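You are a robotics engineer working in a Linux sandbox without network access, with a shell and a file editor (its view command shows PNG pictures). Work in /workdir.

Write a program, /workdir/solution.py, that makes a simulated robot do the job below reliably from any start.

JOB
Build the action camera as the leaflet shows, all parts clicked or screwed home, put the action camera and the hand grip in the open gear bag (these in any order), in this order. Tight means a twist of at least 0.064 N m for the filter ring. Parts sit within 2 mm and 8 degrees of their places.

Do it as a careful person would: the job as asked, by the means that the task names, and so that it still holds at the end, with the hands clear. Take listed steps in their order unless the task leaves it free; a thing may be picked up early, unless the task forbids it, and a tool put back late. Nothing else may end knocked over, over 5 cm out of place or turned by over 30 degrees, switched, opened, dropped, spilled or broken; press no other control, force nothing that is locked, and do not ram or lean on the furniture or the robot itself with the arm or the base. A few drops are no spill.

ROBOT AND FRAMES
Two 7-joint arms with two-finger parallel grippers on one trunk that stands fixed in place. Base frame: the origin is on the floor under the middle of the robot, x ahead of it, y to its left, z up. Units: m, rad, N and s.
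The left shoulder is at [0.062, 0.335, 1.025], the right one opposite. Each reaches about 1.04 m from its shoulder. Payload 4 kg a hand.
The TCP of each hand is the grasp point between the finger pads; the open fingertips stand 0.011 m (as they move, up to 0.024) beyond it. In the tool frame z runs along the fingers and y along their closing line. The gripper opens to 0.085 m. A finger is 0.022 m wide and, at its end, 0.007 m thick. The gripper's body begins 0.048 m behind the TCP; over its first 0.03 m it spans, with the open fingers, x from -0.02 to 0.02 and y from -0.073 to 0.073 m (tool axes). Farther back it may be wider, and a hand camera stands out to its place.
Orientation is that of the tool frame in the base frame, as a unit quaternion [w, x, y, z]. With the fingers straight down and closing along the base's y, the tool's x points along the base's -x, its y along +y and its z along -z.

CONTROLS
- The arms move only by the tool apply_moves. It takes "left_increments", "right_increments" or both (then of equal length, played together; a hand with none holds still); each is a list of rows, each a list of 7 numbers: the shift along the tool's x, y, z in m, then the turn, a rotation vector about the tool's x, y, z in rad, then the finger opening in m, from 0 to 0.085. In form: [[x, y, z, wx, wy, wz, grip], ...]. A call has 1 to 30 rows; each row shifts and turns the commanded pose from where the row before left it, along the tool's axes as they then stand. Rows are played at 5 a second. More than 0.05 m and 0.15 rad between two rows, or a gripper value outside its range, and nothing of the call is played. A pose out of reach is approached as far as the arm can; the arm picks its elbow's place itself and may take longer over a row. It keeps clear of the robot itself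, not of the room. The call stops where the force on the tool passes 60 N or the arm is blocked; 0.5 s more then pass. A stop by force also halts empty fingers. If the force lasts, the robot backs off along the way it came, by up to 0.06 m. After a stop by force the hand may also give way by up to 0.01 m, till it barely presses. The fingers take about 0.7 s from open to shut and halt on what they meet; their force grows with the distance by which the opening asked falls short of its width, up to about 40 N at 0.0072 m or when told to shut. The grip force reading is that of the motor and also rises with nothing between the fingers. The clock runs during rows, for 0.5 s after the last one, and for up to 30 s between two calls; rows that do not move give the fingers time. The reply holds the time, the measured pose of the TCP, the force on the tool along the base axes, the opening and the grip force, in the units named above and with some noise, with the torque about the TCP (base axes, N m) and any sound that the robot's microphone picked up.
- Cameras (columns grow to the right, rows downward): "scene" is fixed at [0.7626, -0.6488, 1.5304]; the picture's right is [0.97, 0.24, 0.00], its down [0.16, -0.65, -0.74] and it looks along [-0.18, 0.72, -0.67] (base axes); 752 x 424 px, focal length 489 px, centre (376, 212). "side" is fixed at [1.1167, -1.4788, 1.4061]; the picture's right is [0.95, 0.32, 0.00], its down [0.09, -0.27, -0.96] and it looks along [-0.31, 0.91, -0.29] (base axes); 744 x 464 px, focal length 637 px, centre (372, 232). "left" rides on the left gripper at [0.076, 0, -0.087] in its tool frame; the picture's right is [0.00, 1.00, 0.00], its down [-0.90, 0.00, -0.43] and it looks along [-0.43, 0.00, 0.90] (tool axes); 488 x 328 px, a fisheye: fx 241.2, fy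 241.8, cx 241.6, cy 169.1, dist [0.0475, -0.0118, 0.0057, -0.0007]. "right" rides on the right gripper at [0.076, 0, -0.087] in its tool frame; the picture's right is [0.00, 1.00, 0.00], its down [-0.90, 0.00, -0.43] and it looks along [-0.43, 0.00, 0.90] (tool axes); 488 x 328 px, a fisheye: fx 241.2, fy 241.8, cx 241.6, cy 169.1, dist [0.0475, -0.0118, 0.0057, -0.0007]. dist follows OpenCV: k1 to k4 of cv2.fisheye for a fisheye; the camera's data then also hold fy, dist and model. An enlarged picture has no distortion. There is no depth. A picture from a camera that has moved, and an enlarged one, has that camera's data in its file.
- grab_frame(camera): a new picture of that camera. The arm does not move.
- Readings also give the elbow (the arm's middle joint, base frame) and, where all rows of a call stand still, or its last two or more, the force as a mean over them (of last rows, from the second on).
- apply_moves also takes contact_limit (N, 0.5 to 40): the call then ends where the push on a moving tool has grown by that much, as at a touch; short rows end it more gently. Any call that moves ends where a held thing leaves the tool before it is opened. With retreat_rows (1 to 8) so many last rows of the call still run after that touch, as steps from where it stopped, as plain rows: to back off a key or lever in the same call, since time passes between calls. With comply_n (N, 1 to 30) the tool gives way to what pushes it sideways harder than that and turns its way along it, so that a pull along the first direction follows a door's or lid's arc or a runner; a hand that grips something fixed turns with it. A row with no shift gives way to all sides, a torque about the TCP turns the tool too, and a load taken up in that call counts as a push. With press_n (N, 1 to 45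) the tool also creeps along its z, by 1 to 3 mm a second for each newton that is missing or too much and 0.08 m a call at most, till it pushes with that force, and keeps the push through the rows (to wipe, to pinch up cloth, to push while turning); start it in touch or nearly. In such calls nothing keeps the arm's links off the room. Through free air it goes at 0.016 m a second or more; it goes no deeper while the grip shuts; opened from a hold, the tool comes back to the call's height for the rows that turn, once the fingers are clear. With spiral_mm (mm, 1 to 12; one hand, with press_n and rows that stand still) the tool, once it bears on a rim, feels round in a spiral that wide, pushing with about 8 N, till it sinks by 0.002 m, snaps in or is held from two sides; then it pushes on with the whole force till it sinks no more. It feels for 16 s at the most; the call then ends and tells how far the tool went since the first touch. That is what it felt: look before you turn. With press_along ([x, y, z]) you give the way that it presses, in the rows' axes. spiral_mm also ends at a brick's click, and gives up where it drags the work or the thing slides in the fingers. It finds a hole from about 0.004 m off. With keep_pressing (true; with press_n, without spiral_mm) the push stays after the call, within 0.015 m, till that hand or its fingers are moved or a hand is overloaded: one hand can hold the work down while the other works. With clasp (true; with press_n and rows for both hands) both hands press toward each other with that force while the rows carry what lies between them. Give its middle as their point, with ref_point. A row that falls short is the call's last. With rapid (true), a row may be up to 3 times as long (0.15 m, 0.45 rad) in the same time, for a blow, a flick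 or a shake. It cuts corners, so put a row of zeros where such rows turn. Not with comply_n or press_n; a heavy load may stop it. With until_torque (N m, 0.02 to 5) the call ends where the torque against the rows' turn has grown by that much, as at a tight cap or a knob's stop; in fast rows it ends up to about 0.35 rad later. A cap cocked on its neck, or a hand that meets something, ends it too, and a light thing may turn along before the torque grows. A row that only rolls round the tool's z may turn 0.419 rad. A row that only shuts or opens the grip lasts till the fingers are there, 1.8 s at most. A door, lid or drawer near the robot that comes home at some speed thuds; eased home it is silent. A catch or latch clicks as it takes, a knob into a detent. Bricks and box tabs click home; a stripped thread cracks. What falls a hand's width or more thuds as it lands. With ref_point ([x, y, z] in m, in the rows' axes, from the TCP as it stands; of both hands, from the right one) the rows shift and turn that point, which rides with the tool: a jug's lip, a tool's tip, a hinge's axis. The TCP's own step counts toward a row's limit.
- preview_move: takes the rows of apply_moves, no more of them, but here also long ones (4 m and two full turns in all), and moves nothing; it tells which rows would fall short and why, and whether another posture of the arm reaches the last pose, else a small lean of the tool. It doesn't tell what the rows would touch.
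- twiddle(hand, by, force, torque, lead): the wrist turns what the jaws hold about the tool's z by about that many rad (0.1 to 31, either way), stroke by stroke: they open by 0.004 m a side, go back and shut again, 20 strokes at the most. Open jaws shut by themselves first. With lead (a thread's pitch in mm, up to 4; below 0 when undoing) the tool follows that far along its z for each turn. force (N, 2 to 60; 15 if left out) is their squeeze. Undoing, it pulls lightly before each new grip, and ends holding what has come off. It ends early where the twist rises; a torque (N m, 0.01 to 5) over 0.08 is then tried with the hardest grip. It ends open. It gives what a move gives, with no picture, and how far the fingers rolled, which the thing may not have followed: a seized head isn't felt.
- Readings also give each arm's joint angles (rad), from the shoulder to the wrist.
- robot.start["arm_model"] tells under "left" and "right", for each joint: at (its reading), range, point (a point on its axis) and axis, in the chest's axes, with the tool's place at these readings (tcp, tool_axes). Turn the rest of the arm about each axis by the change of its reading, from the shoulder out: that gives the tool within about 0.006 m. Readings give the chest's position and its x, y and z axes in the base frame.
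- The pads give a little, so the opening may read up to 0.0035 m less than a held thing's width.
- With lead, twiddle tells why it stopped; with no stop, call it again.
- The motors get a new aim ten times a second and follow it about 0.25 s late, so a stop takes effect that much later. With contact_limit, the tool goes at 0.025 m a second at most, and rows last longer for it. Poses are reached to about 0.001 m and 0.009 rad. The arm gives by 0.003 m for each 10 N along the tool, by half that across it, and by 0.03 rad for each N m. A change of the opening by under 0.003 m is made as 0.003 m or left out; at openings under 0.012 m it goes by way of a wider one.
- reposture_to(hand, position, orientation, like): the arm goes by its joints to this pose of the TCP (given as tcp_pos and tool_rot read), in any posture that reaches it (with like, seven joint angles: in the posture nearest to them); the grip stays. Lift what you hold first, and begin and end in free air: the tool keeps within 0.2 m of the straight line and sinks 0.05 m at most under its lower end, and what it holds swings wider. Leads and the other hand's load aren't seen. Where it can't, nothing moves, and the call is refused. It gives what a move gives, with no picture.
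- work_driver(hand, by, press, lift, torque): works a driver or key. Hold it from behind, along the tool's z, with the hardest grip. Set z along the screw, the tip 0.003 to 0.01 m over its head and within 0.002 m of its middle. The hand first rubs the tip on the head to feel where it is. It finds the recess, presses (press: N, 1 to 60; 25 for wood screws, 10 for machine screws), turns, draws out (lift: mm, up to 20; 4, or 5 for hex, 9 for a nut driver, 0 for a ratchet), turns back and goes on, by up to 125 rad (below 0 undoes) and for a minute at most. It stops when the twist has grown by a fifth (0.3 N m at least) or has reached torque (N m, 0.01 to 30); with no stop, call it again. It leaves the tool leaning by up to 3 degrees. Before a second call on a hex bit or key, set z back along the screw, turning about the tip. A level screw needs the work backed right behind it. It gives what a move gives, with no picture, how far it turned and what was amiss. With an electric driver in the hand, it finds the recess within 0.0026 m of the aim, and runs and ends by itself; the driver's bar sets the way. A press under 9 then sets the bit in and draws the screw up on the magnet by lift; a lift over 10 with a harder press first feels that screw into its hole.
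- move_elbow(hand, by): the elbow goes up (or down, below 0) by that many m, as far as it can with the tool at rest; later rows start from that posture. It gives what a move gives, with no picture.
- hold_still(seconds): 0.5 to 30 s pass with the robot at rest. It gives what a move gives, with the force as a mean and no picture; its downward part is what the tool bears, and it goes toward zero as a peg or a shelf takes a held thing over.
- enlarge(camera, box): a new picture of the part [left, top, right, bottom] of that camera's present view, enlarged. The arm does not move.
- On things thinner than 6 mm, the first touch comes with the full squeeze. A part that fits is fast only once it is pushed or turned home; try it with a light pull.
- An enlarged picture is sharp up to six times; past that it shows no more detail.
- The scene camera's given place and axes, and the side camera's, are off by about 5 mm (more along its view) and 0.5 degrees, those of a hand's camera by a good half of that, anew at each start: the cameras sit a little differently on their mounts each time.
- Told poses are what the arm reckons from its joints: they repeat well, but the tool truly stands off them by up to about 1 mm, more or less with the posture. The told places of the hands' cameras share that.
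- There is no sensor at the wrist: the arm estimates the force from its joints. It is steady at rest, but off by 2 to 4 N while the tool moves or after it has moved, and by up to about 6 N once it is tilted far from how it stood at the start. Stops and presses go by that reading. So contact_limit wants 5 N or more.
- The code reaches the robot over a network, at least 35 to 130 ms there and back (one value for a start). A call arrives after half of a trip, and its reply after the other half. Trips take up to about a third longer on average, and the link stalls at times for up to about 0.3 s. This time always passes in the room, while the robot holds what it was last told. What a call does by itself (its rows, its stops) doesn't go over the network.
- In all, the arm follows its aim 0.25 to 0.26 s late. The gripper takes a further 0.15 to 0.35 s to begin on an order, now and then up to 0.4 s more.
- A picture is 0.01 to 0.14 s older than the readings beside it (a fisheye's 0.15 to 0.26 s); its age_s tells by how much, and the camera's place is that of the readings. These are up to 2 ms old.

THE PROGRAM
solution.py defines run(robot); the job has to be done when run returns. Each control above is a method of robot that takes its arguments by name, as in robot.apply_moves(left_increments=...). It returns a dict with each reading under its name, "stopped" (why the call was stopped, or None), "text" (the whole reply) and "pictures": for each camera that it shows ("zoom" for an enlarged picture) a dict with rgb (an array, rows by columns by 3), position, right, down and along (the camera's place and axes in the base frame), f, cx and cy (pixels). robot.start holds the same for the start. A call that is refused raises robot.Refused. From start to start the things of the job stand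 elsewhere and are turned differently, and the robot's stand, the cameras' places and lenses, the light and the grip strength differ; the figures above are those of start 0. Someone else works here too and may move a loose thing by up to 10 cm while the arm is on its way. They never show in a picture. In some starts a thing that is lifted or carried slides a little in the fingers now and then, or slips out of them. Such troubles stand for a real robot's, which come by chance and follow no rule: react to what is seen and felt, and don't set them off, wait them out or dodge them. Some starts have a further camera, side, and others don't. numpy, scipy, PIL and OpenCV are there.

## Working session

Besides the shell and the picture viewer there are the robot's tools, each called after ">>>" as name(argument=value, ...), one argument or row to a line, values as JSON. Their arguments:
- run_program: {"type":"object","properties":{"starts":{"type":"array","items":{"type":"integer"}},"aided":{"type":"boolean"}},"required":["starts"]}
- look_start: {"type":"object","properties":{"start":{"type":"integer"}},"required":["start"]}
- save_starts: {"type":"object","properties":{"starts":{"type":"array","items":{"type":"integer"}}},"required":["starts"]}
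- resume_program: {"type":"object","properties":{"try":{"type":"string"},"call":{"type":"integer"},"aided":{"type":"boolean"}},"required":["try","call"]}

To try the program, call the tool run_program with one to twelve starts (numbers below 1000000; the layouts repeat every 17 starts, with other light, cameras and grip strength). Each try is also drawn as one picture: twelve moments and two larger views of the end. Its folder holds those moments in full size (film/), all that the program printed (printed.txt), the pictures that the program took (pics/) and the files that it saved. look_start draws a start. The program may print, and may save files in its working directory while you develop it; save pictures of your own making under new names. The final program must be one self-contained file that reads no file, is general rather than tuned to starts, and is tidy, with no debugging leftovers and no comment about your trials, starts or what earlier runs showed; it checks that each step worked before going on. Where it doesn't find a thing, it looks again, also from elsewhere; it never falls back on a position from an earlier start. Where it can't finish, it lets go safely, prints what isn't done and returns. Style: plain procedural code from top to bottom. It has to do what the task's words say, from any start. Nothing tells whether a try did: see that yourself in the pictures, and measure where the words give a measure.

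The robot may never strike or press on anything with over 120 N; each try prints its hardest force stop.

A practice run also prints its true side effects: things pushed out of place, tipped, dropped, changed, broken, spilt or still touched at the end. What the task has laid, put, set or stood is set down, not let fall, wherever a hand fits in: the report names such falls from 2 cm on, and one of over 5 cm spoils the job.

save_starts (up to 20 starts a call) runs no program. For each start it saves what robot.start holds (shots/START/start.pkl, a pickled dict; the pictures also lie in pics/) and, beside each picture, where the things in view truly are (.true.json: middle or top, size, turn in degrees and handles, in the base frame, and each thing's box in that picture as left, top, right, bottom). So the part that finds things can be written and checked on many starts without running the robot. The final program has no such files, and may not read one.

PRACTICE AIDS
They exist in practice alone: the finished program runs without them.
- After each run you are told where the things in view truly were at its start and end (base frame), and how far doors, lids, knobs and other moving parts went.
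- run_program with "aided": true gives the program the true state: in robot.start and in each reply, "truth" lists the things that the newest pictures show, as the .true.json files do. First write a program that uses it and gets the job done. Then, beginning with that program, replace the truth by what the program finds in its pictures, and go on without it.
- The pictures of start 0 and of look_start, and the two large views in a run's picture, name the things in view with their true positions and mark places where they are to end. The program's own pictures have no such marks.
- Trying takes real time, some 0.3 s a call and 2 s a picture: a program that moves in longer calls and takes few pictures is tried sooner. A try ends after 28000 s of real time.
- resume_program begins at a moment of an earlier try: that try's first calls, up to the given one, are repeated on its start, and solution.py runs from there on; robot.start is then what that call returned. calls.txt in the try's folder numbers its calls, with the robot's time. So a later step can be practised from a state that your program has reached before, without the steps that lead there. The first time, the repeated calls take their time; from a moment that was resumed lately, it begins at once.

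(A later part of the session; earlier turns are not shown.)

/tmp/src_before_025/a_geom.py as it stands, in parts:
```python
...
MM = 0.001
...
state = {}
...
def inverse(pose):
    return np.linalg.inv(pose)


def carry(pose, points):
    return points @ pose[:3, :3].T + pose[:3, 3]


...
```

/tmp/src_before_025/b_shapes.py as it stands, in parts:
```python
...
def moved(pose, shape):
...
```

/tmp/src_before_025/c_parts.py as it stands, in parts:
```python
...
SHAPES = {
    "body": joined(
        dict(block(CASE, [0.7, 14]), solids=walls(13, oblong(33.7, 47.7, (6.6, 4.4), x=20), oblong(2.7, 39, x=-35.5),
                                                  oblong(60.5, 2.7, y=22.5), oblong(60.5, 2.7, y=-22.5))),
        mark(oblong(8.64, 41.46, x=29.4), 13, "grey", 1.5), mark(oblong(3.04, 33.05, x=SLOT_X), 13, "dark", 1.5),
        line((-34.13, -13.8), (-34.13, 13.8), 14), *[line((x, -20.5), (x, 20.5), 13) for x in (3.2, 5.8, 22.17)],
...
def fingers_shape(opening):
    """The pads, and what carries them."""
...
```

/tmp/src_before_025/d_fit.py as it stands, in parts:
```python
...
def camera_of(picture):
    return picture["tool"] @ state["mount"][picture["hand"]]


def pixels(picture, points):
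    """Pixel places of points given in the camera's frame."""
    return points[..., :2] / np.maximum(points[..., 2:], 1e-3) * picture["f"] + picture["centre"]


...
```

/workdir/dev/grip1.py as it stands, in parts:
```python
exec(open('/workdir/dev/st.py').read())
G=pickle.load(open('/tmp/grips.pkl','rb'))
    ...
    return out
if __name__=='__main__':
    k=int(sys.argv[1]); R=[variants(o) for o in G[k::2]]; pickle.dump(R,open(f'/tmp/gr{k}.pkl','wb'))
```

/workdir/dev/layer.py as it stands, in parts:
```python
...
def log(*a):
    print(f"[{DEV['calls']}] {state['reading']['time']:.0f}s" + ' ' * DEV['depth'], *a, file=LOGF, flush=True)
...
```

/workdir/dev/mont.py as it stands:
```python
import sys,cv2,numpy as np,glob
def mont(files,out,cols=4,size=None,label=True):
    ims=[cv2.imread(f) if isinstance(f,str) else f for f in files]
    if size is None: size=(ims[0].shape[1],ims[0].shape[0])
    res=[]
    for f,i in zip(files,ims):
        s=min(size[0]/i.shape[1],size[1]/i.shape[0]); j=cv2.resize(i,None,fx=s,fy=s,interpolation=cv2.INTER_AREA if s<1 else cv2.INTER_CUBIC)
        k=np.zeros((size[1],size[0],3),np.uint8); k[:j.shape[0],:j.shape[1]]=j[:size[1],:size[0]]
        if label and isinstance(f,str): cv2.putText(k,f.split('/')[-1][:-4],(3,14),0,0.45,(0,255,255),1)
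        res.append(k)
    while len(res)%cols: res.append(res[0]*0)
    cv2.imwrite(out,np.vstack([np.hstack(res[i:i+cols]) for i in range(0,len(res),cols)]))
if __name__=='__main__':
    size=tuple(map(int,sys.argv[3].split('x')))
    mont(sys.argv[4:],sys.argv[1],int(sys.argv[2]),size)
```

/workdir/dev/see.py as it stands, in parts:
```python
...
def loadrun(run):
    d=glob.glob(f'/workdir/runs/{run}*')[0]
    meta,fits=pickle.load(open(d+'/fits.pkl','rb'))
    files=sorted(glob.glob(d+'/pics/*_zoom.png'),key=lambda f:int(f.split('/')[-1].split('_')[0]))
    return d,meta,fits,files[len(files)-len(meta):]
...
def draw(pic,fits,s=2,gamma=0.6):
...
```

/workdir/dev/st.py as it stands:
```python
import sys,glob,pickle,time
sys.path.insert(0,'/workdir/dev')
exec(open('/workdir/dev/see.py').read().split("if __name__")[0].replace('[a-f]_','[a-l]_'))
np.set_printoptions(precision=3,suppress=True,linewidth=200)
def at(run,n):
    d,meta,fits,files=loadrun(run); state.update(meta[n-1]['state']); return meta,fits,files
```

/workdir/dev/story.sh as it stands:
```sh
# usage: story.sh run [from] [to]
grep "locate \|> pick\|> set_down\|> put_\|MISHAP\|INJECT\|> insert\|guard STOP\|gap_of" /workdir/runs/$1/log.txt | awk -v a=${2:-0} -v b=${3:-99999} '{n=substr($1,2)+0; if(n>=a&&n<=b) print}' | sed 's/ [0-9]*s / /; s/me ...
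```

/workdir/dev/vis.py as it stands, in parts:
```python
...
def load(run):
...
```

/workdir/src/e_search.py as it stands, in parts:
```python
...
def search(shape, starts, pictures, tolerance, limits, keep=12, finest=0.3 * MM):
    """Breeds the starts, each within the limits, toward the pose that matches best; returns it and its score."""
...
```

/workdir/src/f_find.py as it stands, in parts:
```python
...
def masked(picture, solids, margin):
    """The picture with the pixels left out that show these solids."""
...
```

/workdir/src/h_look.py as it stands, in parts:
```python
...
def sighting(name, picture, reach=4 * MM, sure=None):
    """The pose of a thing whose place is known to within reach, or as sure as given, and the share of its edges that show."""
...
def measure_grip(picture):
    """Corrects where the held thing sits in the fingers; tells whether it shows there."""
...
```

```bash
cd /workdir; sh dev/story.sh 025_start106 | cut -c1-170 | sed -n 5,130p | grep -v "guard STOP.*w 0.00[12]" ; awk -F'[][]' '($2>=700)' runs/025_start106/log.txt | cut -c1-260 | head -20
```

```text
[51] > set_down <542.0,-76.0,749.0 y30.0 t0.0>
[56] guard STOP <543.1,-75.1,772.8 y29.9 t0.2> w 0.048 
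[61] locate card = <541.5,18.5,749.0 y135.0 t0.1> true [0.541, 0.018, 0.761] -45.0 0 [0.83]
[61] > pick card right 0.002 <0.0,0.0,37.4 y-90.0 t0.0>
[68] > insert card <29.0,-0.0,4.0 y0.0 t0.0>
[69] INJECT card 1 20 <542.9,19.4,771.8 y134.9 t0.1>
[71] MISHAP the card slipped out of the fingers
[84] locate body = <543.3,-77.5,749.4 y29.9 t0.0> true [0.543, -0.077, 0.756] 30.0 0 [0.83]
[90] locate card = <541.7,16.9,748.5 y-44.5 t4.6> true [0.541, 0.018, 0.761] -45.0 4 [0.69, 0.51, 0.83, 0.97]
[90] > pick card right 0.002 <0.0,0.0,37.4 y90.0 t0.0>
[100] > insert card <29.0,0.0,4.0 y180.0 t0.0>
[228] MISHAP the card doesn't go in
[230] > set_down <542.4,19.6,753.6 y-45.0 t0.0>
[231] MISHAP the card slipped out of the fingers
[244] locate body = <548.0,-74.1,749.1 y32.9 t0.0> true [0.547, -0.073, 0.756] 33.0 0 [0.82]
[253] locate card = <570.5,-33.8,748.4 y53.6 t89.8> true [0.577, -0.024, 0.75] 46.0 90 [0.81, 0.78, 0.8, 0.81]
[253] > put_aside card [card]
[259] locate card = <570.6,-33.8,748.4 y55.4 t89.8> true [0.577, -0.024, 0.75] 46.0 90 [0.76, 0.76, 0.79, 0.81]
[259] > put_aside body [card,card]
[261] locate body = <547.5,-72.3,748.5 y32.9 t0.1> true [0.547, -0.073, 0.756] 33.0 0 [0.87]
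[261] > pick body right 0.048 <0.0,0.0,24.5 y-0.0 t0.0>
[268] > set_down <540.0,-76.0,749.0 y30.0 t0.0>
[273] guard STOP <541.2,-75.5,772.7 y30.3 t0.1> w 0.048 
[283] locate card = <570.6,-33.6,748.6 y-90.0 t90.0> true [0.577, -0.024, 0.75] 46.0 90 [0.77, 0.79, 0.77, 0.7]
[283] > pick card left 0.032 <22.4,-0.0,-7.0 y0.0 t34.4>
[292] guard STOP <567.5,-39.3,770.7 y59.3 t55.9> w 0.0384 
[294] > set_down <567.6,-152.0,750.1 y146.6 t90.0>
[299] guard STOP <561.2,-155.4,770.7 y29.6 t59.8> w 0.032 in body [-15.28 -78.62 3.5 ]
[309] locate card = <568.4,-152.3,748.6 y-34.2 t89.9> true [0.578, -0.146, 0.75] 46.0 90 [0.89, 0.89, 0.92, 0.73]
[309] > put_aside card [card]
[316] locate card = <568.5,-152.5,748.5 y-33.8 t89.9> true [0.578, -0.146, 0.75] 46.0 90 [0.88, 0.88, 0.92, 0.72]
[316] > pick card right 0.024 <-24.9,-16.1,12.0 y134.2 t90.0>
[325] guard STOP <586.8,-159.4,772.5 y119.9 t44.4> w 0.0304 
[327] > set_down <464.0,3.6,765.0 y-30.0 t90.0>
[332] guard STOP <448.6,26.5,781.6 y149.8 t45.9> w 0.0237 in body [-26.77 108.58 16.59]
[342] locate card = <465.0,4.3,762.8 y150.9 t90.0> true [0.47, 0.013, 0.765] 151.0 90 [0.79, 0.81, 0.79, 0.88]
[342] > put_aside card [card]
[349] locate card = <465.0,3.9,762.8 y-29.0 t90.0> true [0.47, 0.013, 0.765] 151.0 90 [0.81, 0.82, 0.79, 0.87]
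[349] > pick card left 0.002 <-0.0,-16.8,33.3 y90.0 t45.8>
[357] > set_down <542.4,19.6,753.6 y-45.0 t0.0>
[358] > put_back <0.0,-0.0,3.0 y180.0 t0.0>
[415] locate card = <539.9,15.1,752.4 y136.7 t17.4> true [0.542, 0.018, 0.765] 136.0 18 [0.57, 0.93, 0.95, 0.95]
[415] > pick card left 0.002 <0.0,0.0,37.4 y-90.0 t0.0>
[422] > insert card <29.0,-0.0,4.0 y0.0 t0.0>
[549] MISHAP the card doesn't go in
[551] > set_down <543.3,19.5,750.9 y134.9 t0.0>
[552] > put_back <0.0,0.0,3.0 y0.0 t0.0>
[625] locate body = <542.9,-83.1,748.7 y30.8 t0.1> true [0.542, -0.083, 0.756] 31.0 0 [0.87]
[627] locate card = <540.9,15.9,749.0 y136.7 t0.0> true [0.541, 0.015, 0.765] 136.0 17 [0.77]
[627] > pick card right 0.002 <0.0,0.0,37.4 y-90.0 t0.0>
[634] > insert card <29.0,0.0,4.0 y0.0 t0.0>
[637] INJECT card 1 2 <560.0,-55.3,804.4 y30.8 t0.2>
[639] MISHAP the card slipped out of the fingers
[652] locate body = <542.9,-84.0,748.5 y30.7 t0.1> true [0.542, -0.083, 0.756] 31.0 0 [0.85]
[659] locate card = <609.5,-61.2,750.2 y124.8 t90.0> true [0.613, -0.072, 0.75] 47.0 90 [0.88, 0.88, 0.74, 0.68]
[659] > put_aside card [card]
[666] locate card = <609.9,-61.2,750.0 y147.1 t90.0> true [0.613, -0.072, 0.75] 47.0 90 [0.88, 0.88, 0.75, 0.7]
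[666] > pick card right 0.032 <-24.4,0.0,27.6 y180.0 t45.8>
[673] guard STOP <619.1,-85.3,780.6 y110.2 t44.3> w 0.0432 
[673] MISHAP the fingers met something on the way to the card
[686] locate body = <542.6,-83.9,748.7 y30.7 t0.1> true [0.542, -0.083, 0.756] 31.0 0 [0.85]
[693] locate card = <609.7,-61.4,749.9 y147.9 t90.0> true [0.613, -0.072, 0.75] 47.0 90 [0.89, 0.89, 0.74, 0.7]
[693] > put_aside card [card]
[700] locate card = <609.8,-61.3,750.2 y148.3 t90.0> true [0.613, -0.072, 0.75] 47.0 90 [0.88, 0.88, 0.74, 0.71]
[700] > pick card right 0.032 <-24.4,0.0,27.6 y180.0 t45.8>
[710] guard STOP <618.5,-84.5,773.5 y110.0 t44.2> w 0.0381 
[712] > set_down <543.0,18.0,750.7 y-44.3 t0.0>
[714] MISHAP the arm fell short
[716] > set_down <543.0,18.0,750.7 y-44.3 t0.0>
[718] MISHAP the arm fell short
[720] > set_down <543.0,18.0,750.7 y-44.3 t0.0>
[722] MISHAP the arm fell short
[724] > set_down <543.0,18.0,750.7 y-44.3 t0.0>
[726] MISHAP the arm fell short
[728] > set_down <543.0,18.0,750.7 y-44.3 t0.0>
[730] MISHAP the arm fell short
[700] 1195s   locate memory card =  <609.8,-61.3,750.2 y148.3 t90.0> true [0.613, -0.072, 0.75] 47.0 90 [0.88, 0.88, 0.74, 0.71] 3.8s
[700] 1195s   > pick memory card right 0.032 <-24.4,0.0,27.6 y180.0 t45.8>
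[705] 1215s    measure memory card pic151 = True <609.0,-59.2,750.4 y-167.5 t90.0> d=[-0.74  2.03  0.21] [0.81] 0.3s
[707] 1218s    guard <619.1,-84.7,778.1 y109.9 t44.3> F [2.3, 3.5, -1.1] Tz 0.62 w 0.0432 
[708] 1219s    settle [ 0.56 -0.25 -0.14] [-0.26  0.11  0.17] calls 1
[710] 1222s    guard STOP <618.5,-84.5,773.5 y110.0 t44.2> F [0.0, 0.9, 1.0] Tz 0.25 w 0.0381 
[712] 1224s   > set_down <543.0,18.0,750.7 y-44.3 t0.0>
[713] 1227s    JOINTS apply_moves right [ 3.06 -1.31  1.68  1.49  1.45  1.4   0.75] [0.55 0.57 0.71 1.54]
[713] 1227s    TEXT ['right hand out of reach, approached as far as the arm can: row 8 (row 8: joint 1 at its end (1 is at the shoulder); short by 0.004 m and 0.035 rad)']
[714] 1228s    JOINTS apply_moves right [ 3.06 -1.31  1.68  1.49  1.45  1.4   0.75] [0.55 0.57 0.71 1.55]
[714] 1228s    TEXT ['right hand out of reach, approached as far as the arm can: row 1 (row 1: joint 1 at its end (1 is at the shoulder); short by 0.013 m and 0.14 rad)']
[714] 1228s    MISHAP the arm fell short
[714] 1228s   MISHAP the arm fell short
[714] 1228s  MISHAP the arm fell short
[714] 1228s > recover
[715] 1229s  JOINTS apply_moves right [ 3.06 -1.28  1.66  1.48  1.42  1.42  0.77] [0.56 0.57 0.76 1.55]
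[716] 1229s  measure_grip pic152 = True d=[-0.49 -0.2  -0.  ] r=[ 0.28  0.68 -0.34] [0.73, 0.61, 0.22, 0.21, 0.15, 0.15, 0.17, 0.17, 0.17, 0.64, 0.66, 0.73, 0.2, 0.18, 0.17, 0.16, 0.26, 0.21, 0.1, 0.12, 0.12] 0.5s
[716] 1229s  > set_down <543.0,18.0,750.7 y-44.3 t0.0>
[717] 1231s   JOINTS apply_moves right [ 3.06 -1.28  1.66  1.48  1.42  1.42  0.77] [0.56 0.57 0.76 1.55]
[717] 1231s   TEXT ['right hand out of reach, approached as far as the arm can: row 2 (row 2: joint 1 at its end (1 is at the shoulder); short by 0.01 m and 0.122 rad)']
```

```bash
cd /workdir; cat > dev/pinches.py <<'EOF'
import glob,re,sys
for f in sorted(sum([glob.glob(f'/workdir/runs/{p}_*/log.txt') for p in sys.argv[1:]],[])):
    L=open(f).read().split('\n')
    for i,l in enumerate(L):
        m=re.search(r'> pick memory card (\w+) (0\.0[23]\d)',l)
        if not m: continue
        out='';g=''
        for k in L[i+1:i+60]:
            if 'guard' in k and re.search(r'w 0\.0(3[6-9]|29|30|3$|3 )',k+' ') and not g: g=re.search(r'guard.*?F \[.*?\]',k).group(0)
            if 'INJECT' in k: out='inject'; break
            if 'MISHAP' in k: out=k.split('MISHAP')[1]+' @'+k.split(']')[0][1:]; break
            if 'put_back' in k or 'measure_grip' in k: out='ok'; break
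        print(f.split('/')[-2],l.split(']')[0][1:],m.group(1),m.group(2),g,out)
EOF
python3 dev/pinches.py 020 024 025
```

```text
020_start71 133 right 0.032   the fingers missed the memory card @159
020_start71 142 left 0.032   the fingers missed the memory card @159
020_start73 81 left 0.032  ok
020_start73 118 left 0.032  ok
020_start74 126 right 0.032  inject
020_start74 211 right 0.032  ok
020_start74 249 left 0.024  ok
020_start74 281 right 0.032   the fingers missed the memory card @289
020_start74 317 right 0.032  ok
020_start74 354 right 0.032  ok
020_start74 386 left 0.032  ok
020_start74 428 left 0.032  ok
020_start76 189 left 0.032  ok
020_start76 253 right 0.024  ok
020_start76 289 left 0.032  ok
020_start76 326 left 0.032  ok
020_start76 364 left 0.032  ok
020_start76 403 left 0.032  ok
020_start76 449 right 0.032  ok
020_start76 489 right 0.032  ok
020_start76 529 right 0.032   the fingers missed the memory card @538
020_start76 565 right 0.032  ok
020_start76 606 right 0.032  ok
020_start76 647 right 0.032  ok
024_start83 99 right 0.032 guard <558.1,-44.7,775.7 y21.5 t20.4> F [0.4, 0.6, 0.6] ok
024_start86 96 right 0.032 guard STOP <535.1,25.6,773.9 y-38.8 t43.9> F [-0.2, 0.5, 1.1] ok
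024_start86 179 right 0.032 guard STOP <511.3,42.1,783.5 y134.5 t11.6> F [-0.2, -0.7, 1.6] ok
024_start86 207 right 0.032 guard STOP <456.7,-5.7,773.8 y-29.8 t43.8> F [1.1, 0.1, 0.9] ok
024_start89 122 right 0.032 guard STOP <516.5,46.6,770.6 y135.1 t55.2> F [2.4, 3.9, 1.1] inject
024_start89 164 left 0.024 guard <548.5,34.6,779.7 y-20.7 t26.3> F [0.4, 0.6, -0.6] ok
024_start90 109 left 0.032 guard STOP <419.7,24.0,772.5 y-124.6 t44.0> F [0.2, 2.9, 4.7] ok
024_start90 150 left 0.032 guard STOP <457.4,-215.3,774.1 y-120.1 t32.7> F [-0.6, 0.8, 3.6] ok
024_start90 181 left 0.032 guard STOP <442.3,-222.4,770.3 y29.6 t55.6> F [-1.6, 0.9, 4.3] ok
024_start90 231 left 0.032 guard STOP <450.5,40.2,773.0 y-88.8 t43.9> F [-0.1, 2.0, 4.5] ok
024_start90 262 left 0.032 guard STOP <466.6,-200.1,773.0 y-119.4 t44.6> F [0.8, 2.0, 3.5] ok
024_start91 98 right 0.032 guard STOP <647.1,-3.1,772.9 y-64.9 t44.0> F [-3.2, -0.8, -1.4] ok
024_start91 134 left 0.032 guard STOP <640.0,-127.2,772.5 y-90.9 t44.4> F [-0.1, -0.2, 2.1] ok
024_start91 173 right 0.032 guard STOP <639.3,-165.4,773.1 y90.0 t44.3> F [0.5, -0.4, -2.4] ok
024_start91 215 left 0.024 guard STOP <626.7,-122.5,774.4 y179.7 t32.7> F [-1.2, -0.1, 0.4] ok
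024_start94 130 right 0.032 guard STOP <542.9,-23.0,780.6 y-30.3 t35.7> F [1.1, 0.0, 1.7] ok
024_start94 384 right 0.032 guard STOP <540.7,-48.5,774.0 y-9.3 t32.5> F [1.4, -1.1, 0.7] ok
024_start94 416 right 0.032 guard STOP <507.5,46.5,772.6 y119.2 t44.1> F [-1.1, 0.9, 1.2] inject
025_start102 101 right 0.032 guard STOP <555.1,41.1,771.7 y114.1 t55.4> F [0.2, -0.5, 2.1] inject
025_start102 141 right 0.032 guard STOP <564.2,47.8,774.0 y-56.2 t43.7> F [0.1, -1.1, 0.7] ok
025_start103 98 left 0.032 guard STOP <570.6,-46.7,772.7 y-157.3 t44.1> F [1.1, 0.3, 0.2] ok
025_start103 127 right 0.032 guard STOP <387.7,50.9,772.1 y120.9 t44.0> F [-0.4, -1.2, 0.9] inject
025_start103 166 right 0.032 guard STOP <386.4,52.1,772.0 y121.0 t43.8> F [-0.3, -0.4, 2.2] ok
025_start105 111 right 0.032 guard STOP <594.2,-24.2,773.7 y101.1 t32.5> F [-0.1, -0.3, 2.3] inject
025_start105 155 left 0.024 guard STOP <604.7,19.0,773.8 y-107.3 t44.3> F [2.4, -1.2, 3.4]  the memory card slipped out of the fingers @168
025_start105 193 right 0.032 guard STOP <609.2,32.8,774.4 y-45.4 t32.7> F [0.1, 0.6, 1.1]  the memory card slipped out of the fingers @203
025_start105 230 right 0.032 guard STOP <609.6,25.0,773.6 y81.3 t57.3> F [-1.2, 1.9, 2.6] ok
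025_start105 363 right 0.032 guard STOP <603.0,24.6,771.9 y-49.7 t44.1> F [0.4, 1.1, 1.3] ok
025_start106 283 left 0.032 guard STOP <567.5,-39.3,770.7 y59.3 t55.9> F [0.1, -0.2, 2.5] ok
025_start106 316 right 0.024 guard STOP <586.8,-159.4,772.5 y119.9 t44.4> F [-0.8, 0.9, -0.5] ok
025_start106 666 right 0.032   the fingers met something on the way to the memory card @673
025_start106 700 right 0.032 guard STOP <618.5,-84.5,773.5 y110.0 t44.2> F [0.0, 0.9, 1.0]  the arm fell short @714
025_start95 96 right 0.024 guard STOP <479.3,81.9,773.3 y143.1 t43.9> F [-0.1, 1.0, 0.2]  the None has shifted in the fingers @105
025_start95 132 right 0.024 guard STOP <491.7,92.2,773.3 y125.1 t44.5> F [0.1, 0.8, 1.9]  the fingers missed the memory card @142
025_start96 126 right 0.032 guard STOP <637.1,31.2,772.7 y129.5 t44.0> F [-1.8, -0.1, 4.0] inject
025_start96 201 left 0.032 guard STOP <643.9,-17.2,773.2 y-125.3 t44.2> F [-1.2, 1.6, 0.4] ok
025_start96 240 right 0.032 guard STOP <604.2,216.7,763.9 y90.1 t44.2> F [-1.4, -0.9, 2.9] ok
025_start97 100 right 0.024 guard STOP <579.7,-85.6,773.2 y-38.9 t44.4> F [0.9, -2.0, 1.2]  the memory card slipped out of the fingers @110
025_start97 139 right 0.024 guard STOP <541.3,-42.5,773.8 y143.6 t43.9> F [0.7, 0.5, 2.3]  the memory card slipped out of the fingers @150
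025_start97 177 right 0.024 guard STOP <558.2,-74.7,773.8 y101.1 t44.4> F [0.0, 0.5, 2.4] ok
025_start97 217 right 0.024 guard STOP <483.8,46.6,773.8 y-29.8 t44.2> F [1.5, -0.2, 3.8] ok
025_start98 101 right 0.024 guard <566.1,-46.8,778.1 y29.0 t12.5> F [-0.3, 0.7, 2.4] inject
025_start98 143 right 0.032 guard STOP <604.7,-100.8,772.5 y-80.6 t44.1> F [-0.1, 0.0, 3.3] ok
```

```bash
cd /workdir; python3 dev/see.py 025_start102 4 390 52 53 54 55 56 57 58 51; cp /tmp/v.png /tmp/v1.png; grep -n "measure memory card\|measure_grip" runs/025_start106/log.txt | cut -c1-130 | sed -n '3,5p;16,60p'
```

```text
64:[95] 215s   measure memory card pic28 = True <542.1,19.1,749.4 y-45.0 t4.4> d=[0.41 2.22 0.89] [0.89] 0.2s
68:[102] 226s   measure_grip pic29 = True d=[0.07 0.   0.02] r=[-0.01 -0.05 -0.01] [0.85, 0.9, 0.83, 0.85, 0.86, 0.88, 0.88, 0.93,
71:[105] 230s   measure_grip pic30 = True d=[-0.05  0.01 -0.  ] r=[ 0.01 -0.06  0.01] [0.81, 0.81, 0.75, 0.78, 0.82, 0.85, 0.86, 0
141:[230] 358s  measure_grip pic41 = True d=[-0.51 -0.06 -0.02] r=[ 0.02  0.08 -0.02] [0.76, 0.73, 0.83, 0.86, 0.87, 0.91, 0.93, 0
173:[270] 464s     measure_grip pic55 = True d=[-0.75  0.02 -0.37] r=[ 0.06  0.2  -0.01] [0.82, 0.82, 0.24, 0.26, 0.26, 0.24, 0.15
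180:[287] 507s    measure memory card pic60 = True <571.0,-33.7,749.9 y58.9 t89.9> d=[ 0.47 -0.05  1.34] [0.68] 0.3s
185:[296] 520s    measure_grip pic61 = True d=[ 0.94 -0.04 -1.94] r=[-0.05 -3.86  0.07] [0.37, 0.65, 0.21, 0.23, 0.24, 0.27, 0.44,
189:[302] 526s    measure memory card pic62 = True <568.3,-151.7,750.5 y-135.4 t90.0> d=[ 0.8   0.02 -1.12] [0.69] 0.3s
194:[320] 587s    measure memory card pic69 = True <567.8,-151.1,749.8 y38.5 t90.0> d=[-0.63  1.4   1.31] [0.86] 0.2s
199:[329] 600s    measure_grip pic70 = True d=[-0.48 -0.11  0.37] r=[ 0.16  0.06 -0.16] [0.76, 0.78, 0.31, 0.34, 0.44, 0.45, 0.37,
203:[335] 607s    measure memory card pic71 = True <464.3,2.6,764.3 y-29.1 t90.0> d=[ 1.2  -1.57 -0.48] [0.85] 0.3s
208:[352] 666s    measure memory card pic78 = True <463.8,2.5,764.3 y-29.7 t90.0> d=[-1.21 -1.4   1.48] [0.91] 0.3s
213:[360] 678s     measure_grip pic79 = True d=[-0.47  0.01 -0.12] r=[ 0.02 -0.01  0.01] [0.94, 0.58, 0.55, 0.67, 0.72, 0.78, 0.89
215:[362] 680s     measure_grip pic80 = True d=[-0.05 -0.03 -0.17] r=[ 0.06 -0.27  0.03] [0.91, 0.7, 0.4, 0.47, 0.53, 0.66, 0.75, 
218:[367] 684s     measure_grip pic81 = True d=[-0.05  0.01 -0.05] r=[-0.02 -0.13 -0.01] [0.97, 0.72, 0.59, 0.64, 0.72, 0.79, 0.87
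221:[371] 688s     measure_grip pic82 = True d=[-0.   -0.   -0.03] r=[-0.01 -0.08 -0.01] [0.97, 0.68, 0.57, 0.63, 0.68, 0.81, 0.84
224:[375] 691s     measure_grip pic83 = True d=[-0.   -0.01 -0.02] r=[ 0.01 -0.04  0.01] [0.95, 0.73, 0.55, 0.64, 0.69, 0.86, 0.89
227:[379] 695s     measure_grip pic84 = True d=[0.   0.01 0.  ] r=[-0.01 -0.01 -0.01] [0.97, 0.74, 0.61, 0.64, 0.72, 0.79, 0.84, 0
230:[383] 699s     measure_grip pic85 = True d=[ 0.   -0.03 -0.  ] r=[0.02 0.01 0.02] [0.94, 0.73, 0.54, 0.65, 0.78, 0.78, 0.84, 0
233:[387] 703s     measure_grip pic86 = True d=[-0.01  0.02 -0.01] r=[-0.02 -0.05 -0.  ] [0.97, 0.7, 0.59, 0.7, 0.75, 0.8, 0.85, 0
236:[392] 708s     measure_grip pic87 = True d=[ 0.   -0.03  0.01] r=[0.02 0.03 0.02] [0.94, 0.66, 0.62, 0.59, 0.74, 0.76, 0.85, 0
239:[398] 714s     measure_grip pic88 = True d=[-0.    0.02  0.  ] r=[-0.02 -0.03 -0.01] [0.97, 0.76, 0.52, 0.65, 0.7, 0.89, 0.85,
242:[403] 718s     measure_grip pic89 = True d=[-0.   -0.03  0.  ] r=[0.02 0.02 0.02] [0.94, 0.71, 0.52, 0.66, 0.71, 0.76, 0.83, 0
245:[409] 725s    measure memory card pic90 = True <542.7,18.7,757.0 y-43.2 t0.0> d=[ 2.1   2.06 -0.41] [0.79] 0.2s
248:[417] 743s   measure memory card pic94 = True <537.3,13.0,751.8 y136.2 t17.2> d=[-2.64 -2.1  -0.67] [0.87] 0.3s
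252:[424] 754s   measure_grip pic95 = True d=[0.61 0.05 0.08] r=[ 0.01 -0.27  0.  ] [0.99, 0.8, 0.75, 0.78, 0.82, 0.84, 0.87, 0.88
255:[427] 758s   measure_grip pic96 = True d=[ 0.12 -0.03 -0.03] r=[ 0.07  0.03 -0.  ] [0.85, 0.83, 0.4, 0.74, 0.72, 0.8, 0.87, 0.
261:[438] 770s   measure_grip pic97 = True d=[-0.04  0.04 -0.02] r=[ 0.04  0.03 -0.01] [0.95, 0.79, 0.65, 0.76, 0.8, 0.81, 0.84, 0
267:[447] 780s   measure_grip pic98 = True d=[ 0.08 -0.07 -0.02] r=[0.04 0.09 0.02] [0.96, 0.82, 0.45, 0.68, 0.73, 0.76, 0.8, 0.82
273:[460] 794s   measure_grip pic99 = True d=[ 0.44 -0.02  0.03] r=[-0.02 -0.04  0.04] [0.82, 0.91, 0.73, 0.65, 0.67, 0.7, 0.72, 0
279:[470] 805s   measure_grip pic100 = True d=[ 0.53 -0.05  0.03] r=[-0.   -0.06  0.02] [0.81, 0.67, 0.78, 0.68, 0.71, 0.73, 0.74,
285:[480] 815s   measure_grip pic101 = True d=[ 0.77 -0.03  0.02] r=[ 0.06 -0.08  0.06] [0.76, 0.88, 0.38, 0.58, 0.61, 0.65, 0.67,
291:[495] 830s   measure_grip pic102 = True d=[ 0.17 -0.   -0.02] r=[-0.01  0.01  0.03] [0.8, 0.88, 0.38, 0.72, 0.71, 0.71, 0.73, 
297:[507] 843s   measure_grip pic103 = True d=[ 0.47 -0.01  0.03] r=[-0.01 -0.04  0.05] [0.8, 0.86, 0.38, 0.71, 0.67, 0.68, 0.7, 0
303:[517] 853s   measure_grip pic104 = True d=[ 0.38 -0.02  0.02] r=[-0.   -0.03  0.02] [0.84, 0.79, 0.45, 0.72, 0.7, 0.73, 0.76, 
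309:[526] 862s   measure_grip pic105 = True d=[0.56 0.01 0.04] r=[-0.01 -0.07  0.05] [0.81, 0.87, 0.39, 0.66, 0.66, 0.69, 0.71, 0.
315:[536] 872s   measure_grip pic106 = True d=[ 0.12 -0.07 -0.04] r=[0.02 0.01 0.02] [0.86, 0.81, 0.47, 0.69, 0.7, 0.74, 0.78, 0.8
324:[551] 887s  measure_grip pic107 = True d=[0.07 0.12 0.05] r=[-0.14  0.02 -0.01] [0.75, 0.72, 0.44, 0.64, 0.66, 0.67, 0.69, 0.7
327:[554] 893s    measure_grip pic108 = True d=[ 0.13 -0.02  0.02] r=[-0.06  0.   -0.02] [0.71, 0.71, 0.43, 0.66, 0.66, 0.69, 0.69
329:[556] 895s    measure_grip pic109 = True d=[-0.05  0.    0.  ] r=[-0.07  0.06  0.01] [0.8, 0.47, 0.8, 0.63, 0.64, 0.67, 0.69, 
332:[565] 904s    measure_grip pic110 = True d=[-0.26 -0.05 -0.08] r=[ 0.07  0.11 -0.05] [0.74, 0.71, 0.58, 0.62, 0.64, 0.66, 0.68
335:[569] 907s    measure_grip pic111 = True d=[-0.17  0.06 -0.05] r=[ 0.03  0.1  -0.04] [0.82, 0.81, 0.37, 0.69, 0.68, 0.7, 0.73,
338:[574] 912s    measure_grip pic112 = True d=[-0.16  0.04 -0.03] r=[-0.01  0.09 -0.03] [0.85, 0.8, 0.38, 0.67, 0.67, 0.7, 0.73, 
341:[578] 915s    measure_grip pic113 = True d=[ 0.09 -0.06 -0.03] r=[ 0.03  0.05 -0.04] [0.8, 0.71, 0.35, 0.64, 0.66, 0.67, 0.7, 
344:[582] 919s    measure_grip pic114 = True d=[-0.15  0.05 -0.06] r=[ 0.05  0.09 -0.02] [0.84, 0.77, 0.36, 0.66, 0.67, 0.69, 0.7,
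347:[591] 927s    measure_grip pic115 = True d=[ 0.19 -0.04 -0.01] r=[ 0.    0.05 -0.  ] [0.81, 0.72, 0.39, 0.64, 0.63, 0.64, 0.69
350:[599] 935s    measure_grip pic116 = True d=[ 0.13 -0.07 -0.08] r=[0.14 0.08 0.  ] [0.74, 0.69, 0.27, 0.54, 0.55, 0.57, 0.6, 0.
353:[603] 939s    measure_grip pic117 = True d=[-0.    0.09  0.02] r=[-0.1   0.05 -0.01] [0.81, 0.86, 0.51, 0.68, 0.69, 0.71, 0.73
```

View /tmp/v1.png

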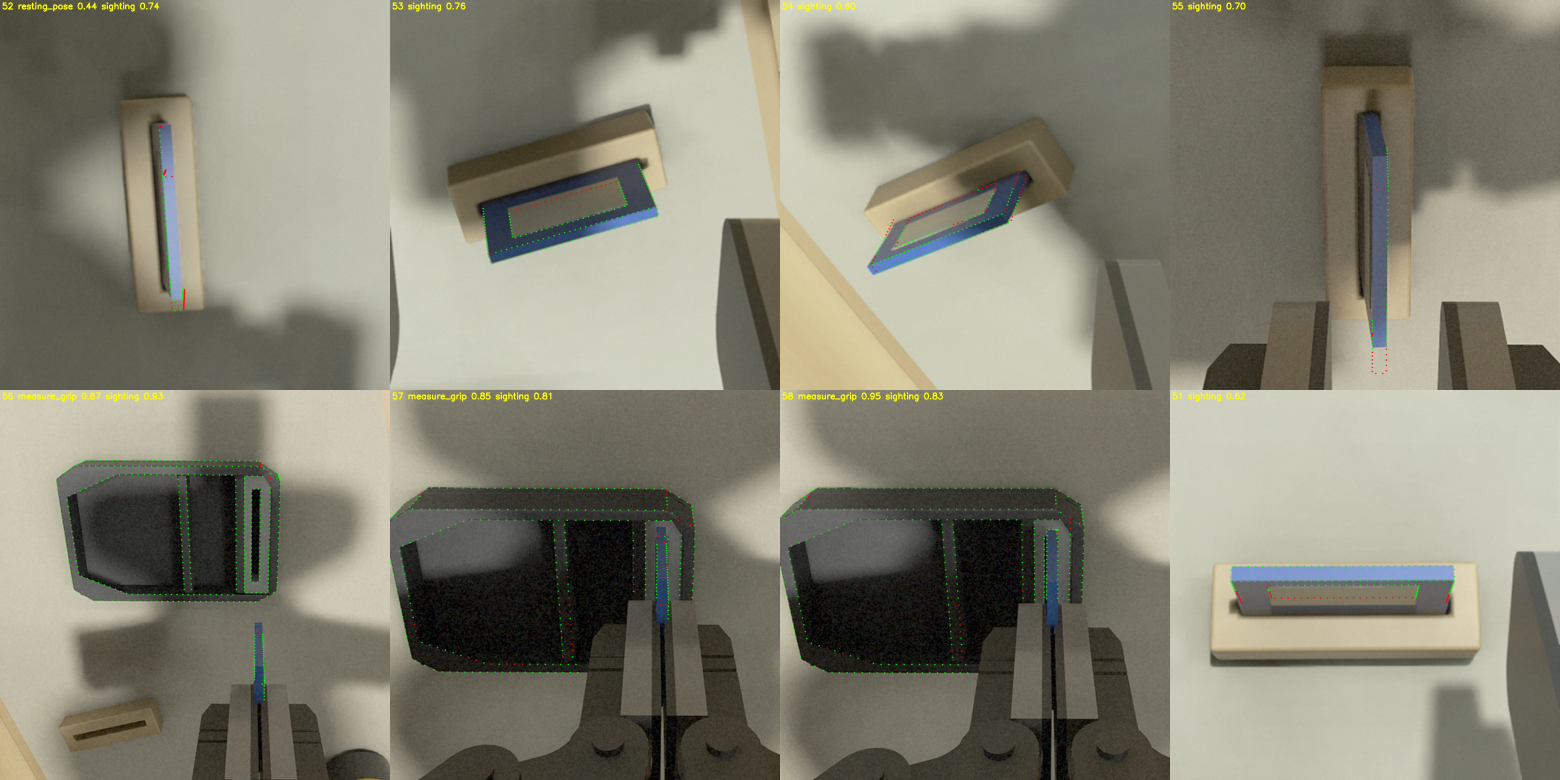

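```bash
cd /workdir; cat > dev/card0.py <<'EOF'
# collects pictures in which the bare card was measured (held or standing), with truth
exec(open('/workdir/dev/st.py').read())
out=[]
for d in sorted(glob.glob('/workdir/runs/02[045]_*')):
    try: d,meta,fits,files=loadrun(d.split('/')[-1])
    except Exception as e: continue
    last=-9; run=0
    for m in meta:
        n=m['n']; st=m['state']; t=m['truth'].get('memory card'); F=[f for f in fits if f['n']==n]
        if not t or not F: continue
        held=st['held']=='memory card' and F[0]['by']=='measure_grip'
        pick=not st['held'] and 'holder' in st['at'] and 'memory card' in st['at'] and len(F)==1 and F[0]['by']=='sighting' and len(F[0]['shape']['edges'])==len(st['shapes']['memory card']['edges']) and m['w']<0.05
        if held:
            run=run+1 if n==last+1 else 0; last=n
            if run>3: continue
        if held or pick:
            s={k:v for k,v in st.items() if k!='shapes' and k!='bare'}
            out.append(dict(run=d.split('/')[-1],n=n,file=files[n-1],meta={k:v for k,v in m.items() if k not in('state','truth')},t=t,state=s,held=held))
pickle.dump(out,open('/tmp/cards.pkl','wb')); print(len(out),sum(o['held'] for o in out))
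EOF
cat > dev/card1.py <<'EOF'
exec(open('/workdir/dev/st.py').read())
G=pickle.load(open('/tmp/cards.pkl','rb'))
def pic_of(o):
    m=o['meta']; rgb=cv2.imread(o['file'])[...,::-1]
    p=dict(m,rgb=rgb,image=(cv2.GaussianBlur(rgb.astype(np.float32),(0,0),0.7)/m['tint']).astype(np.float32),free=np.ones(rgb.shape[:2],bool))
    p['blinds']=moved(p['tool'],fingers_shape(round(p['w'],4)))['solids']; return masked(p,p['blinds'],1.5*MM)
base=SHAPES['memory card']; N='memory card'
def err(o,pose):
    e=carry(pose,np.array([0,0,0.012]))-o['t']['centre']
    return np.linalg.norm(e)*1e3, abs(np.degrees(np.arccos(min(abs(pose[2,2]),1)))-min(o['t']['tilt'],180-o['t']['tilt']))
def reading(name): return W
def one(o,k):
    global W
    W=o['meta']['w']; state.update(o['state']); state['at']=dict(state['at'])
    e=base['edges']; shape=dict(base,edges=np.repeat(e,np.where(abs(e[:,3])>0.9,k,1),0))
    state['shapes']=dict(SHAPES,**{N:shape}); p=pic_of(o)
    if o['held']:
        ok=measure_grip(p); return (*err(o,o['meta']['tool']@state['grip']),ok)
    pose,share=sighting(N,p); return (*err(o,pose),share)
if __name__=='__main__':
    j=int(sys.argv[1]); R=[[one(o,k) for k in map(int,sys.argv[2:])] for o in G[j::2]]; pickle.dump(R,open(f'/tmp/cr{j}.pkl','wb'))
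EOF
cat > dev/card2.py <<'EOF'
import pickle,numpy as np
G=pickle.load(open('/tmp/cards.pkl','rb')); R=[None]*len(G); R[0::2]=pickle.load(open('/tmp/cr0.pkl','rb')); R[1::2]=pickle.load(open('/tmp/cr1.pkl','rb')); R=np.array(R,float)
for label,sel in (('face',lambda o:o['held'] and o['state']['width']<0.01),('pinch',lambda o:o['held'] and o['state']['width']>0.01),('standing',lambda o:not o['held'] and o['t']['tilt']<40),('lying',lambda o:not o['held'] and o['t']['tilt']>=40)):
    k=np.array([sel(o) for o in G]); print(label,k.sum(),'med',np.median(R[k,:,0],0).round(2),'>2.5mm',(R[k,:,0]>2.5).sum(0),'>5deg',(R[k,:,1]>5).sum(0),'share',R[k,:,2].mean(0).round(2))
    for o,r in zip(G,R):
        if sel(o) and (r[:,0].max()>3 or r[:,1].max()>6) and np.ptp(r[:,0])+np.ptp(r[:,1])/3>1: print('   ',o['run'],o['n'],' | '.join(f'{a:.1f}mm {b:.0f}d {c:.2f}' for a,b,c in r))
EOF
python3 dev/card0.py; time (python3 dev/card1.py 0 1 4 8 & python3 dev/card1.py 1 1 4 8; wait); python3 dev/card2.py
```

```text
520 200
face 120 med [1.32 1.26 1.33] >2.5mm [20 21 23] >5deg [ 4 22 30] share [1. 1. 1.]
    024_start85 48 3.7mm 0d 1.00 | 3.7mm 0d 1.00 | 4.0mm 12d 1.00
    024_start85 49 3.0mm 0d 1.00 | 3.0mm 0d 1.00 | 3.5mm 11d 1.00
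    024_start87 89 0.9mm 0d 1.00 | 0.9mm 0d 1.00 | 1.8mm 10d 1.00
    024_start88 33 23.2mm 1d 1.00 | 23.2mm 1d 1.00 | 23.3mm 3d 1.00
    024_start88 46 0.3mm 1d 1.00 | 1.0mm 8d 1.00 | 1.8mm 10d 1.00
    024_start91 93 2.4mm 0d 1.00 | 1.4mm 17d 1.00 | 1.7mm 17d 1.00
    024_start94 47 1.1mm 0d 1.00 | 1.2mm 14d 1.00 | 1.3mm 14d 1.00
    024_start94 48 1.3mm 0d 1.00 | 0.9mm 9d 1.00 | 0.9mm 9d 1.00
    024_start94 49 0.9mm 0d 1.00 | 1.3mm 14d 1.00 | 1.4mm 14d 1.00
    025_start100 36 1.9mm 0d 1.00 | 1.5mm 17d 1.00 | 1.6mm 17d 1.00
    025_start100 37 1.0mm 0d 1.00 | 1.9mm 17d 1.00 | 1.9mm 17d 1.00
    025_start100 38 1.5mm 0d 1.00 | 1.7mm 17d 1.00 | 1.7mm 17d 1.00
    025_start100 39 2.2mm 0d 1.00 | 5.7mm 24d 1.00 | 2.1mm 17d 1.00
    025_start102 57 4.3mm 0d 1.00 | 4.4mm 0d 1.00 | 2.5mm 17d 1.00
    025_start102 58 4.4mm 0d 1.00 | 2.0mm 18d 1.00 | 1.9mm 18d 1.00
    025_start102 59 4.7mm 1d 1.00 | 4.7mm 1d 1.00 | 2.6mm 16d 1.00
    025_start105 125 2.0mm 1d 1.00 | 0.8mm 13d 1.00 | 1.0mm 13d 1.00
    025_start105 126 2.1mm 1d 1.00 | 2.1mm 1d 1.00 | 1.8mm 14d 1.00
    025_start105 127 1.9mm 0d 1.00 | 1.4mm 6d 1.00 | 1.3mm 14d 1.00
    025_start105 128 1.9mm 1d 1.00 | 1.2mm 14d 1.00 | 5.1mm 18d 1.00
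    025_start106 30 1.9mm 1d 1.00 | 3.4mm 6d 1.00 | 3.4mm 6d 1.00
    025_start106 31 1.4mm 1d 1.00 | 1.4mm 1d 1.00 | 3.3mm 14d 1.00
    025_start106 32 2.4mm 1d 1.00 | 2.4mm 1d 1.00 | 5.0mm 15d 1.00
    025_start98 52 2.7mm 0d 1.00 | 1.5mm 14d 1.00 | 1.5mm 14d 1.00
    025_start98 53 1.5mm 0d 1.00 | 0.8mm 14d 1.00 | 0.8mm 14d 1.00
    025_start98 54 1.2mm 0d 1.00 | 1.1mm 14d 1.00 | 1.1mm 14d 1.00
pinch 80 med [1.25 1.25 1.24] >2.5mm [15 15 16] >5deg [3 4 6] share [0.99 0.99 0.99]
    020_start74 62 1.7mm 0d 1.00 | 2.0mm 0d 1.00 | 6.2mm 10d 1.00
    024_start90 59 0.6mm 1d 1.00 | 7.4mm 11d 1.00 | 7.3mm 11d 1.00
    025_start102 44 3.3mm 1d 1.00 | 2.9mm 5d 1.00 | 2.9mm 5d 1.00
    025_start103 54 4.1mm 23d 1.00 | 1.5mm 1d 1.00 | 1.5mm 1d 1.00
    025_start105 115 2.5mm 5d 1.00 | 3.2mm 9d 1.00 | 3.2mm 9d 1.00
    025_start105 117 2.7mm 5d 1.00 | 2.7mm 5d 1.00 | 4.8mm 16d 1.00
standing 75 med [1.74 1.29 1.19] >2.5mm [21 18 18] >5deg [14 14 14] share [0.8  0.81 0.81]
    024_start84 46 3.4mm 1d 0.94 | 2.5mm 0d 0.95 | 2.8mm 1d 0.95
    024_start89 26 3.2mm 3d 0.74 | 3.0mm 3d 0.64 | 0.6mm 3d 0.87
    024_start91 157 1.7mm 18d 0.65 | 1.9mm 18d 0.66 | 3.3mm 18d 0.57
    024_start94 46 3.2mm 0d 0.68 | 3.2mm 0d 0.62 | 1.1mm 0d 0.85
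    024_start94 61 7.9mm 16d 0.87 | 8.7mm 16d 0.83 | 9.0mm 16d 0.79
    025_start102 55 5.5mm 5d 0.70 | 0.9mm 5d 0.74 | 0.9mm 5d 0.77
    025_start106 90 4.1mm 18d 0.79 | 4.2mm 18d 0.76 | 5.8mm 18d 0.66
    025_start106 92 3.5mm 18d 0.81 | 5.3mm 18d 0.79 | 5.7mm 18d 0.74
    025_start106 93 7.8mm 18d 0.55 | 7.8mm 18d 0.54 | 6.6mm 18d 0.54
    025_start106 94 3.7mm 1d 0.87 | 0.6mm 0d 0.94 | 2.8mm 1d 0.80
    025_start97 80 2.8mm 16d 0.74 | 3.3mm 16d 0.58 | 4.7mm 16d 0.52
    025_start97 82 2.1mm 16d 0.79 | 2.2mm 16d 0.70 | 3.1mm 16d 0.60
lying 245 med [1.35 1.31 1.3 ] >2.5mm [55 50 50] >5deg [43 43 43] share [0.7 0.7 0.7]
    020_start71 45 54.2mm 81d 0.38 | 53.5mm 81d 0.36 | 52.8mm 81d 0.24
    020_start71 47 52.9mm 81d 0.40 | 51.5mm 81d 0.43 | 51.7mm 81d 0.36
    020_start73 32 14.7mm 90d 0.15 | 16.3mm 90d 0.17 | 16.3mm 90d 0.20
    020_start76 138 16.7mm 90d 0.22 | 13.5mm 90d 0.20 | 13.7mm 90d 0.21
    020_start76 148 3.7mm 90d 0.21 | 3.7mm 90d 0.25 | 5.0mm 90d 0.28
    020_start76 150 5.2mm 90d 0.22 | 3.7mm 90d 0.19 | 11.7mm 90d 0.13
    020_start76 186 3.7mm 90d 0.22 | 5.7mm 90d 0.24 | 11.6mm 90d 0.18
    024_start85 40 1.5mm 0d 0.87 | 3.2mm 0d 0.89 | 3.2mm 0d 0.91
    024_start90 40 13.9mm 90d 0.05 | 15.0mm 90d 0.06 | 16.7mm 90d 0.10
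    024_start90 41 12.9mm 90d 0.25 | 13.1mm 90d 0.23 | 17.9mm 90d 0.27
    024_start90 65 16.6mm 90d 0.21 | 16.9mm 90d 0.20 | 17.7mm 90d 0.22
    024_start91 54 14.2mm 90d 0.19 | 13.5mm 90d 0.18 | 13.0mm 90d 0.18
    024_start91 69 3.6mm 0d 0.94 | 2.2mm 0d 0.95 | 2.2mm 0d 0.95
    024_start91 146 3.4mm 0d 0.89 | 0.9mm 0d 0.91 | 0.9mm 0d 0.93
    025_start105 82 25.7mm 90d 0.19 | 25.2mm 90d 0.18 | 24.5mm 90d 0.21
    025_start105 84 20.7mm 90d 0.17 | 20.7mm 90d 0.19 | 29.9mm 90d 0.19
    025_start106 77 3.5mm 0d 0.87 | 2.3mm 0d 0.83 | 2.1mm 0d 0.81
    025_start97 57 16.2mm 0d 0.16 | 16.2mm 0d 0.15 | 21.1mm 0d 0.13
    025_start97 59 16.9mm 0d 0.15 | 17.1mm 0d 0.07 | 18.2mm 0d 0.12
    025_start97 60 17.9mm 0d 0.04 | 19.1mm 0d 0.06 | 19.6mm 0d 0.08
real	5m13.404s
user	10m0.597s
sys	0m18.286s
```

```bash
cd /workdir; cat > /tmp/a.py <<'EOF'
exec(open('/workdir/dev/card1.py').read().split("if __name__")[0])
ims=[]
for run,n in (('025_start100',37),('025_start98',53),('024_start94',47),('025_start102',58)):
    o=next(o for o in G if o['run']==run and o['n']==n)
    row=[]
    for k in (1,8):
        one(o,k); p=pic_of(o); pose=o['meta']['tool']@state['grip']
        f=dict(tool=p['tool'],mount=state['mount'][p['hand']],pose=pose,shape=base,blinds=p['blinds'],by='k',share=k)
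        im=draw(p,[f],s=4); c=pixels(p,carry(inverse(camera_of(p))@p['tool'],np.array([0.008,0,0.005])))*4
        x,y=c.astype(int); im=cv2.copyMakeBorder(im,600,600,600,600,0)[y+600-450:y+600+550,x+600-100:x+600+100]; ims.append(im)
cv2.imwrite('/tmp/v.png',np.hstack(ims))
EOF
python3 /tmp/a.py
```

```text
(no output)
```

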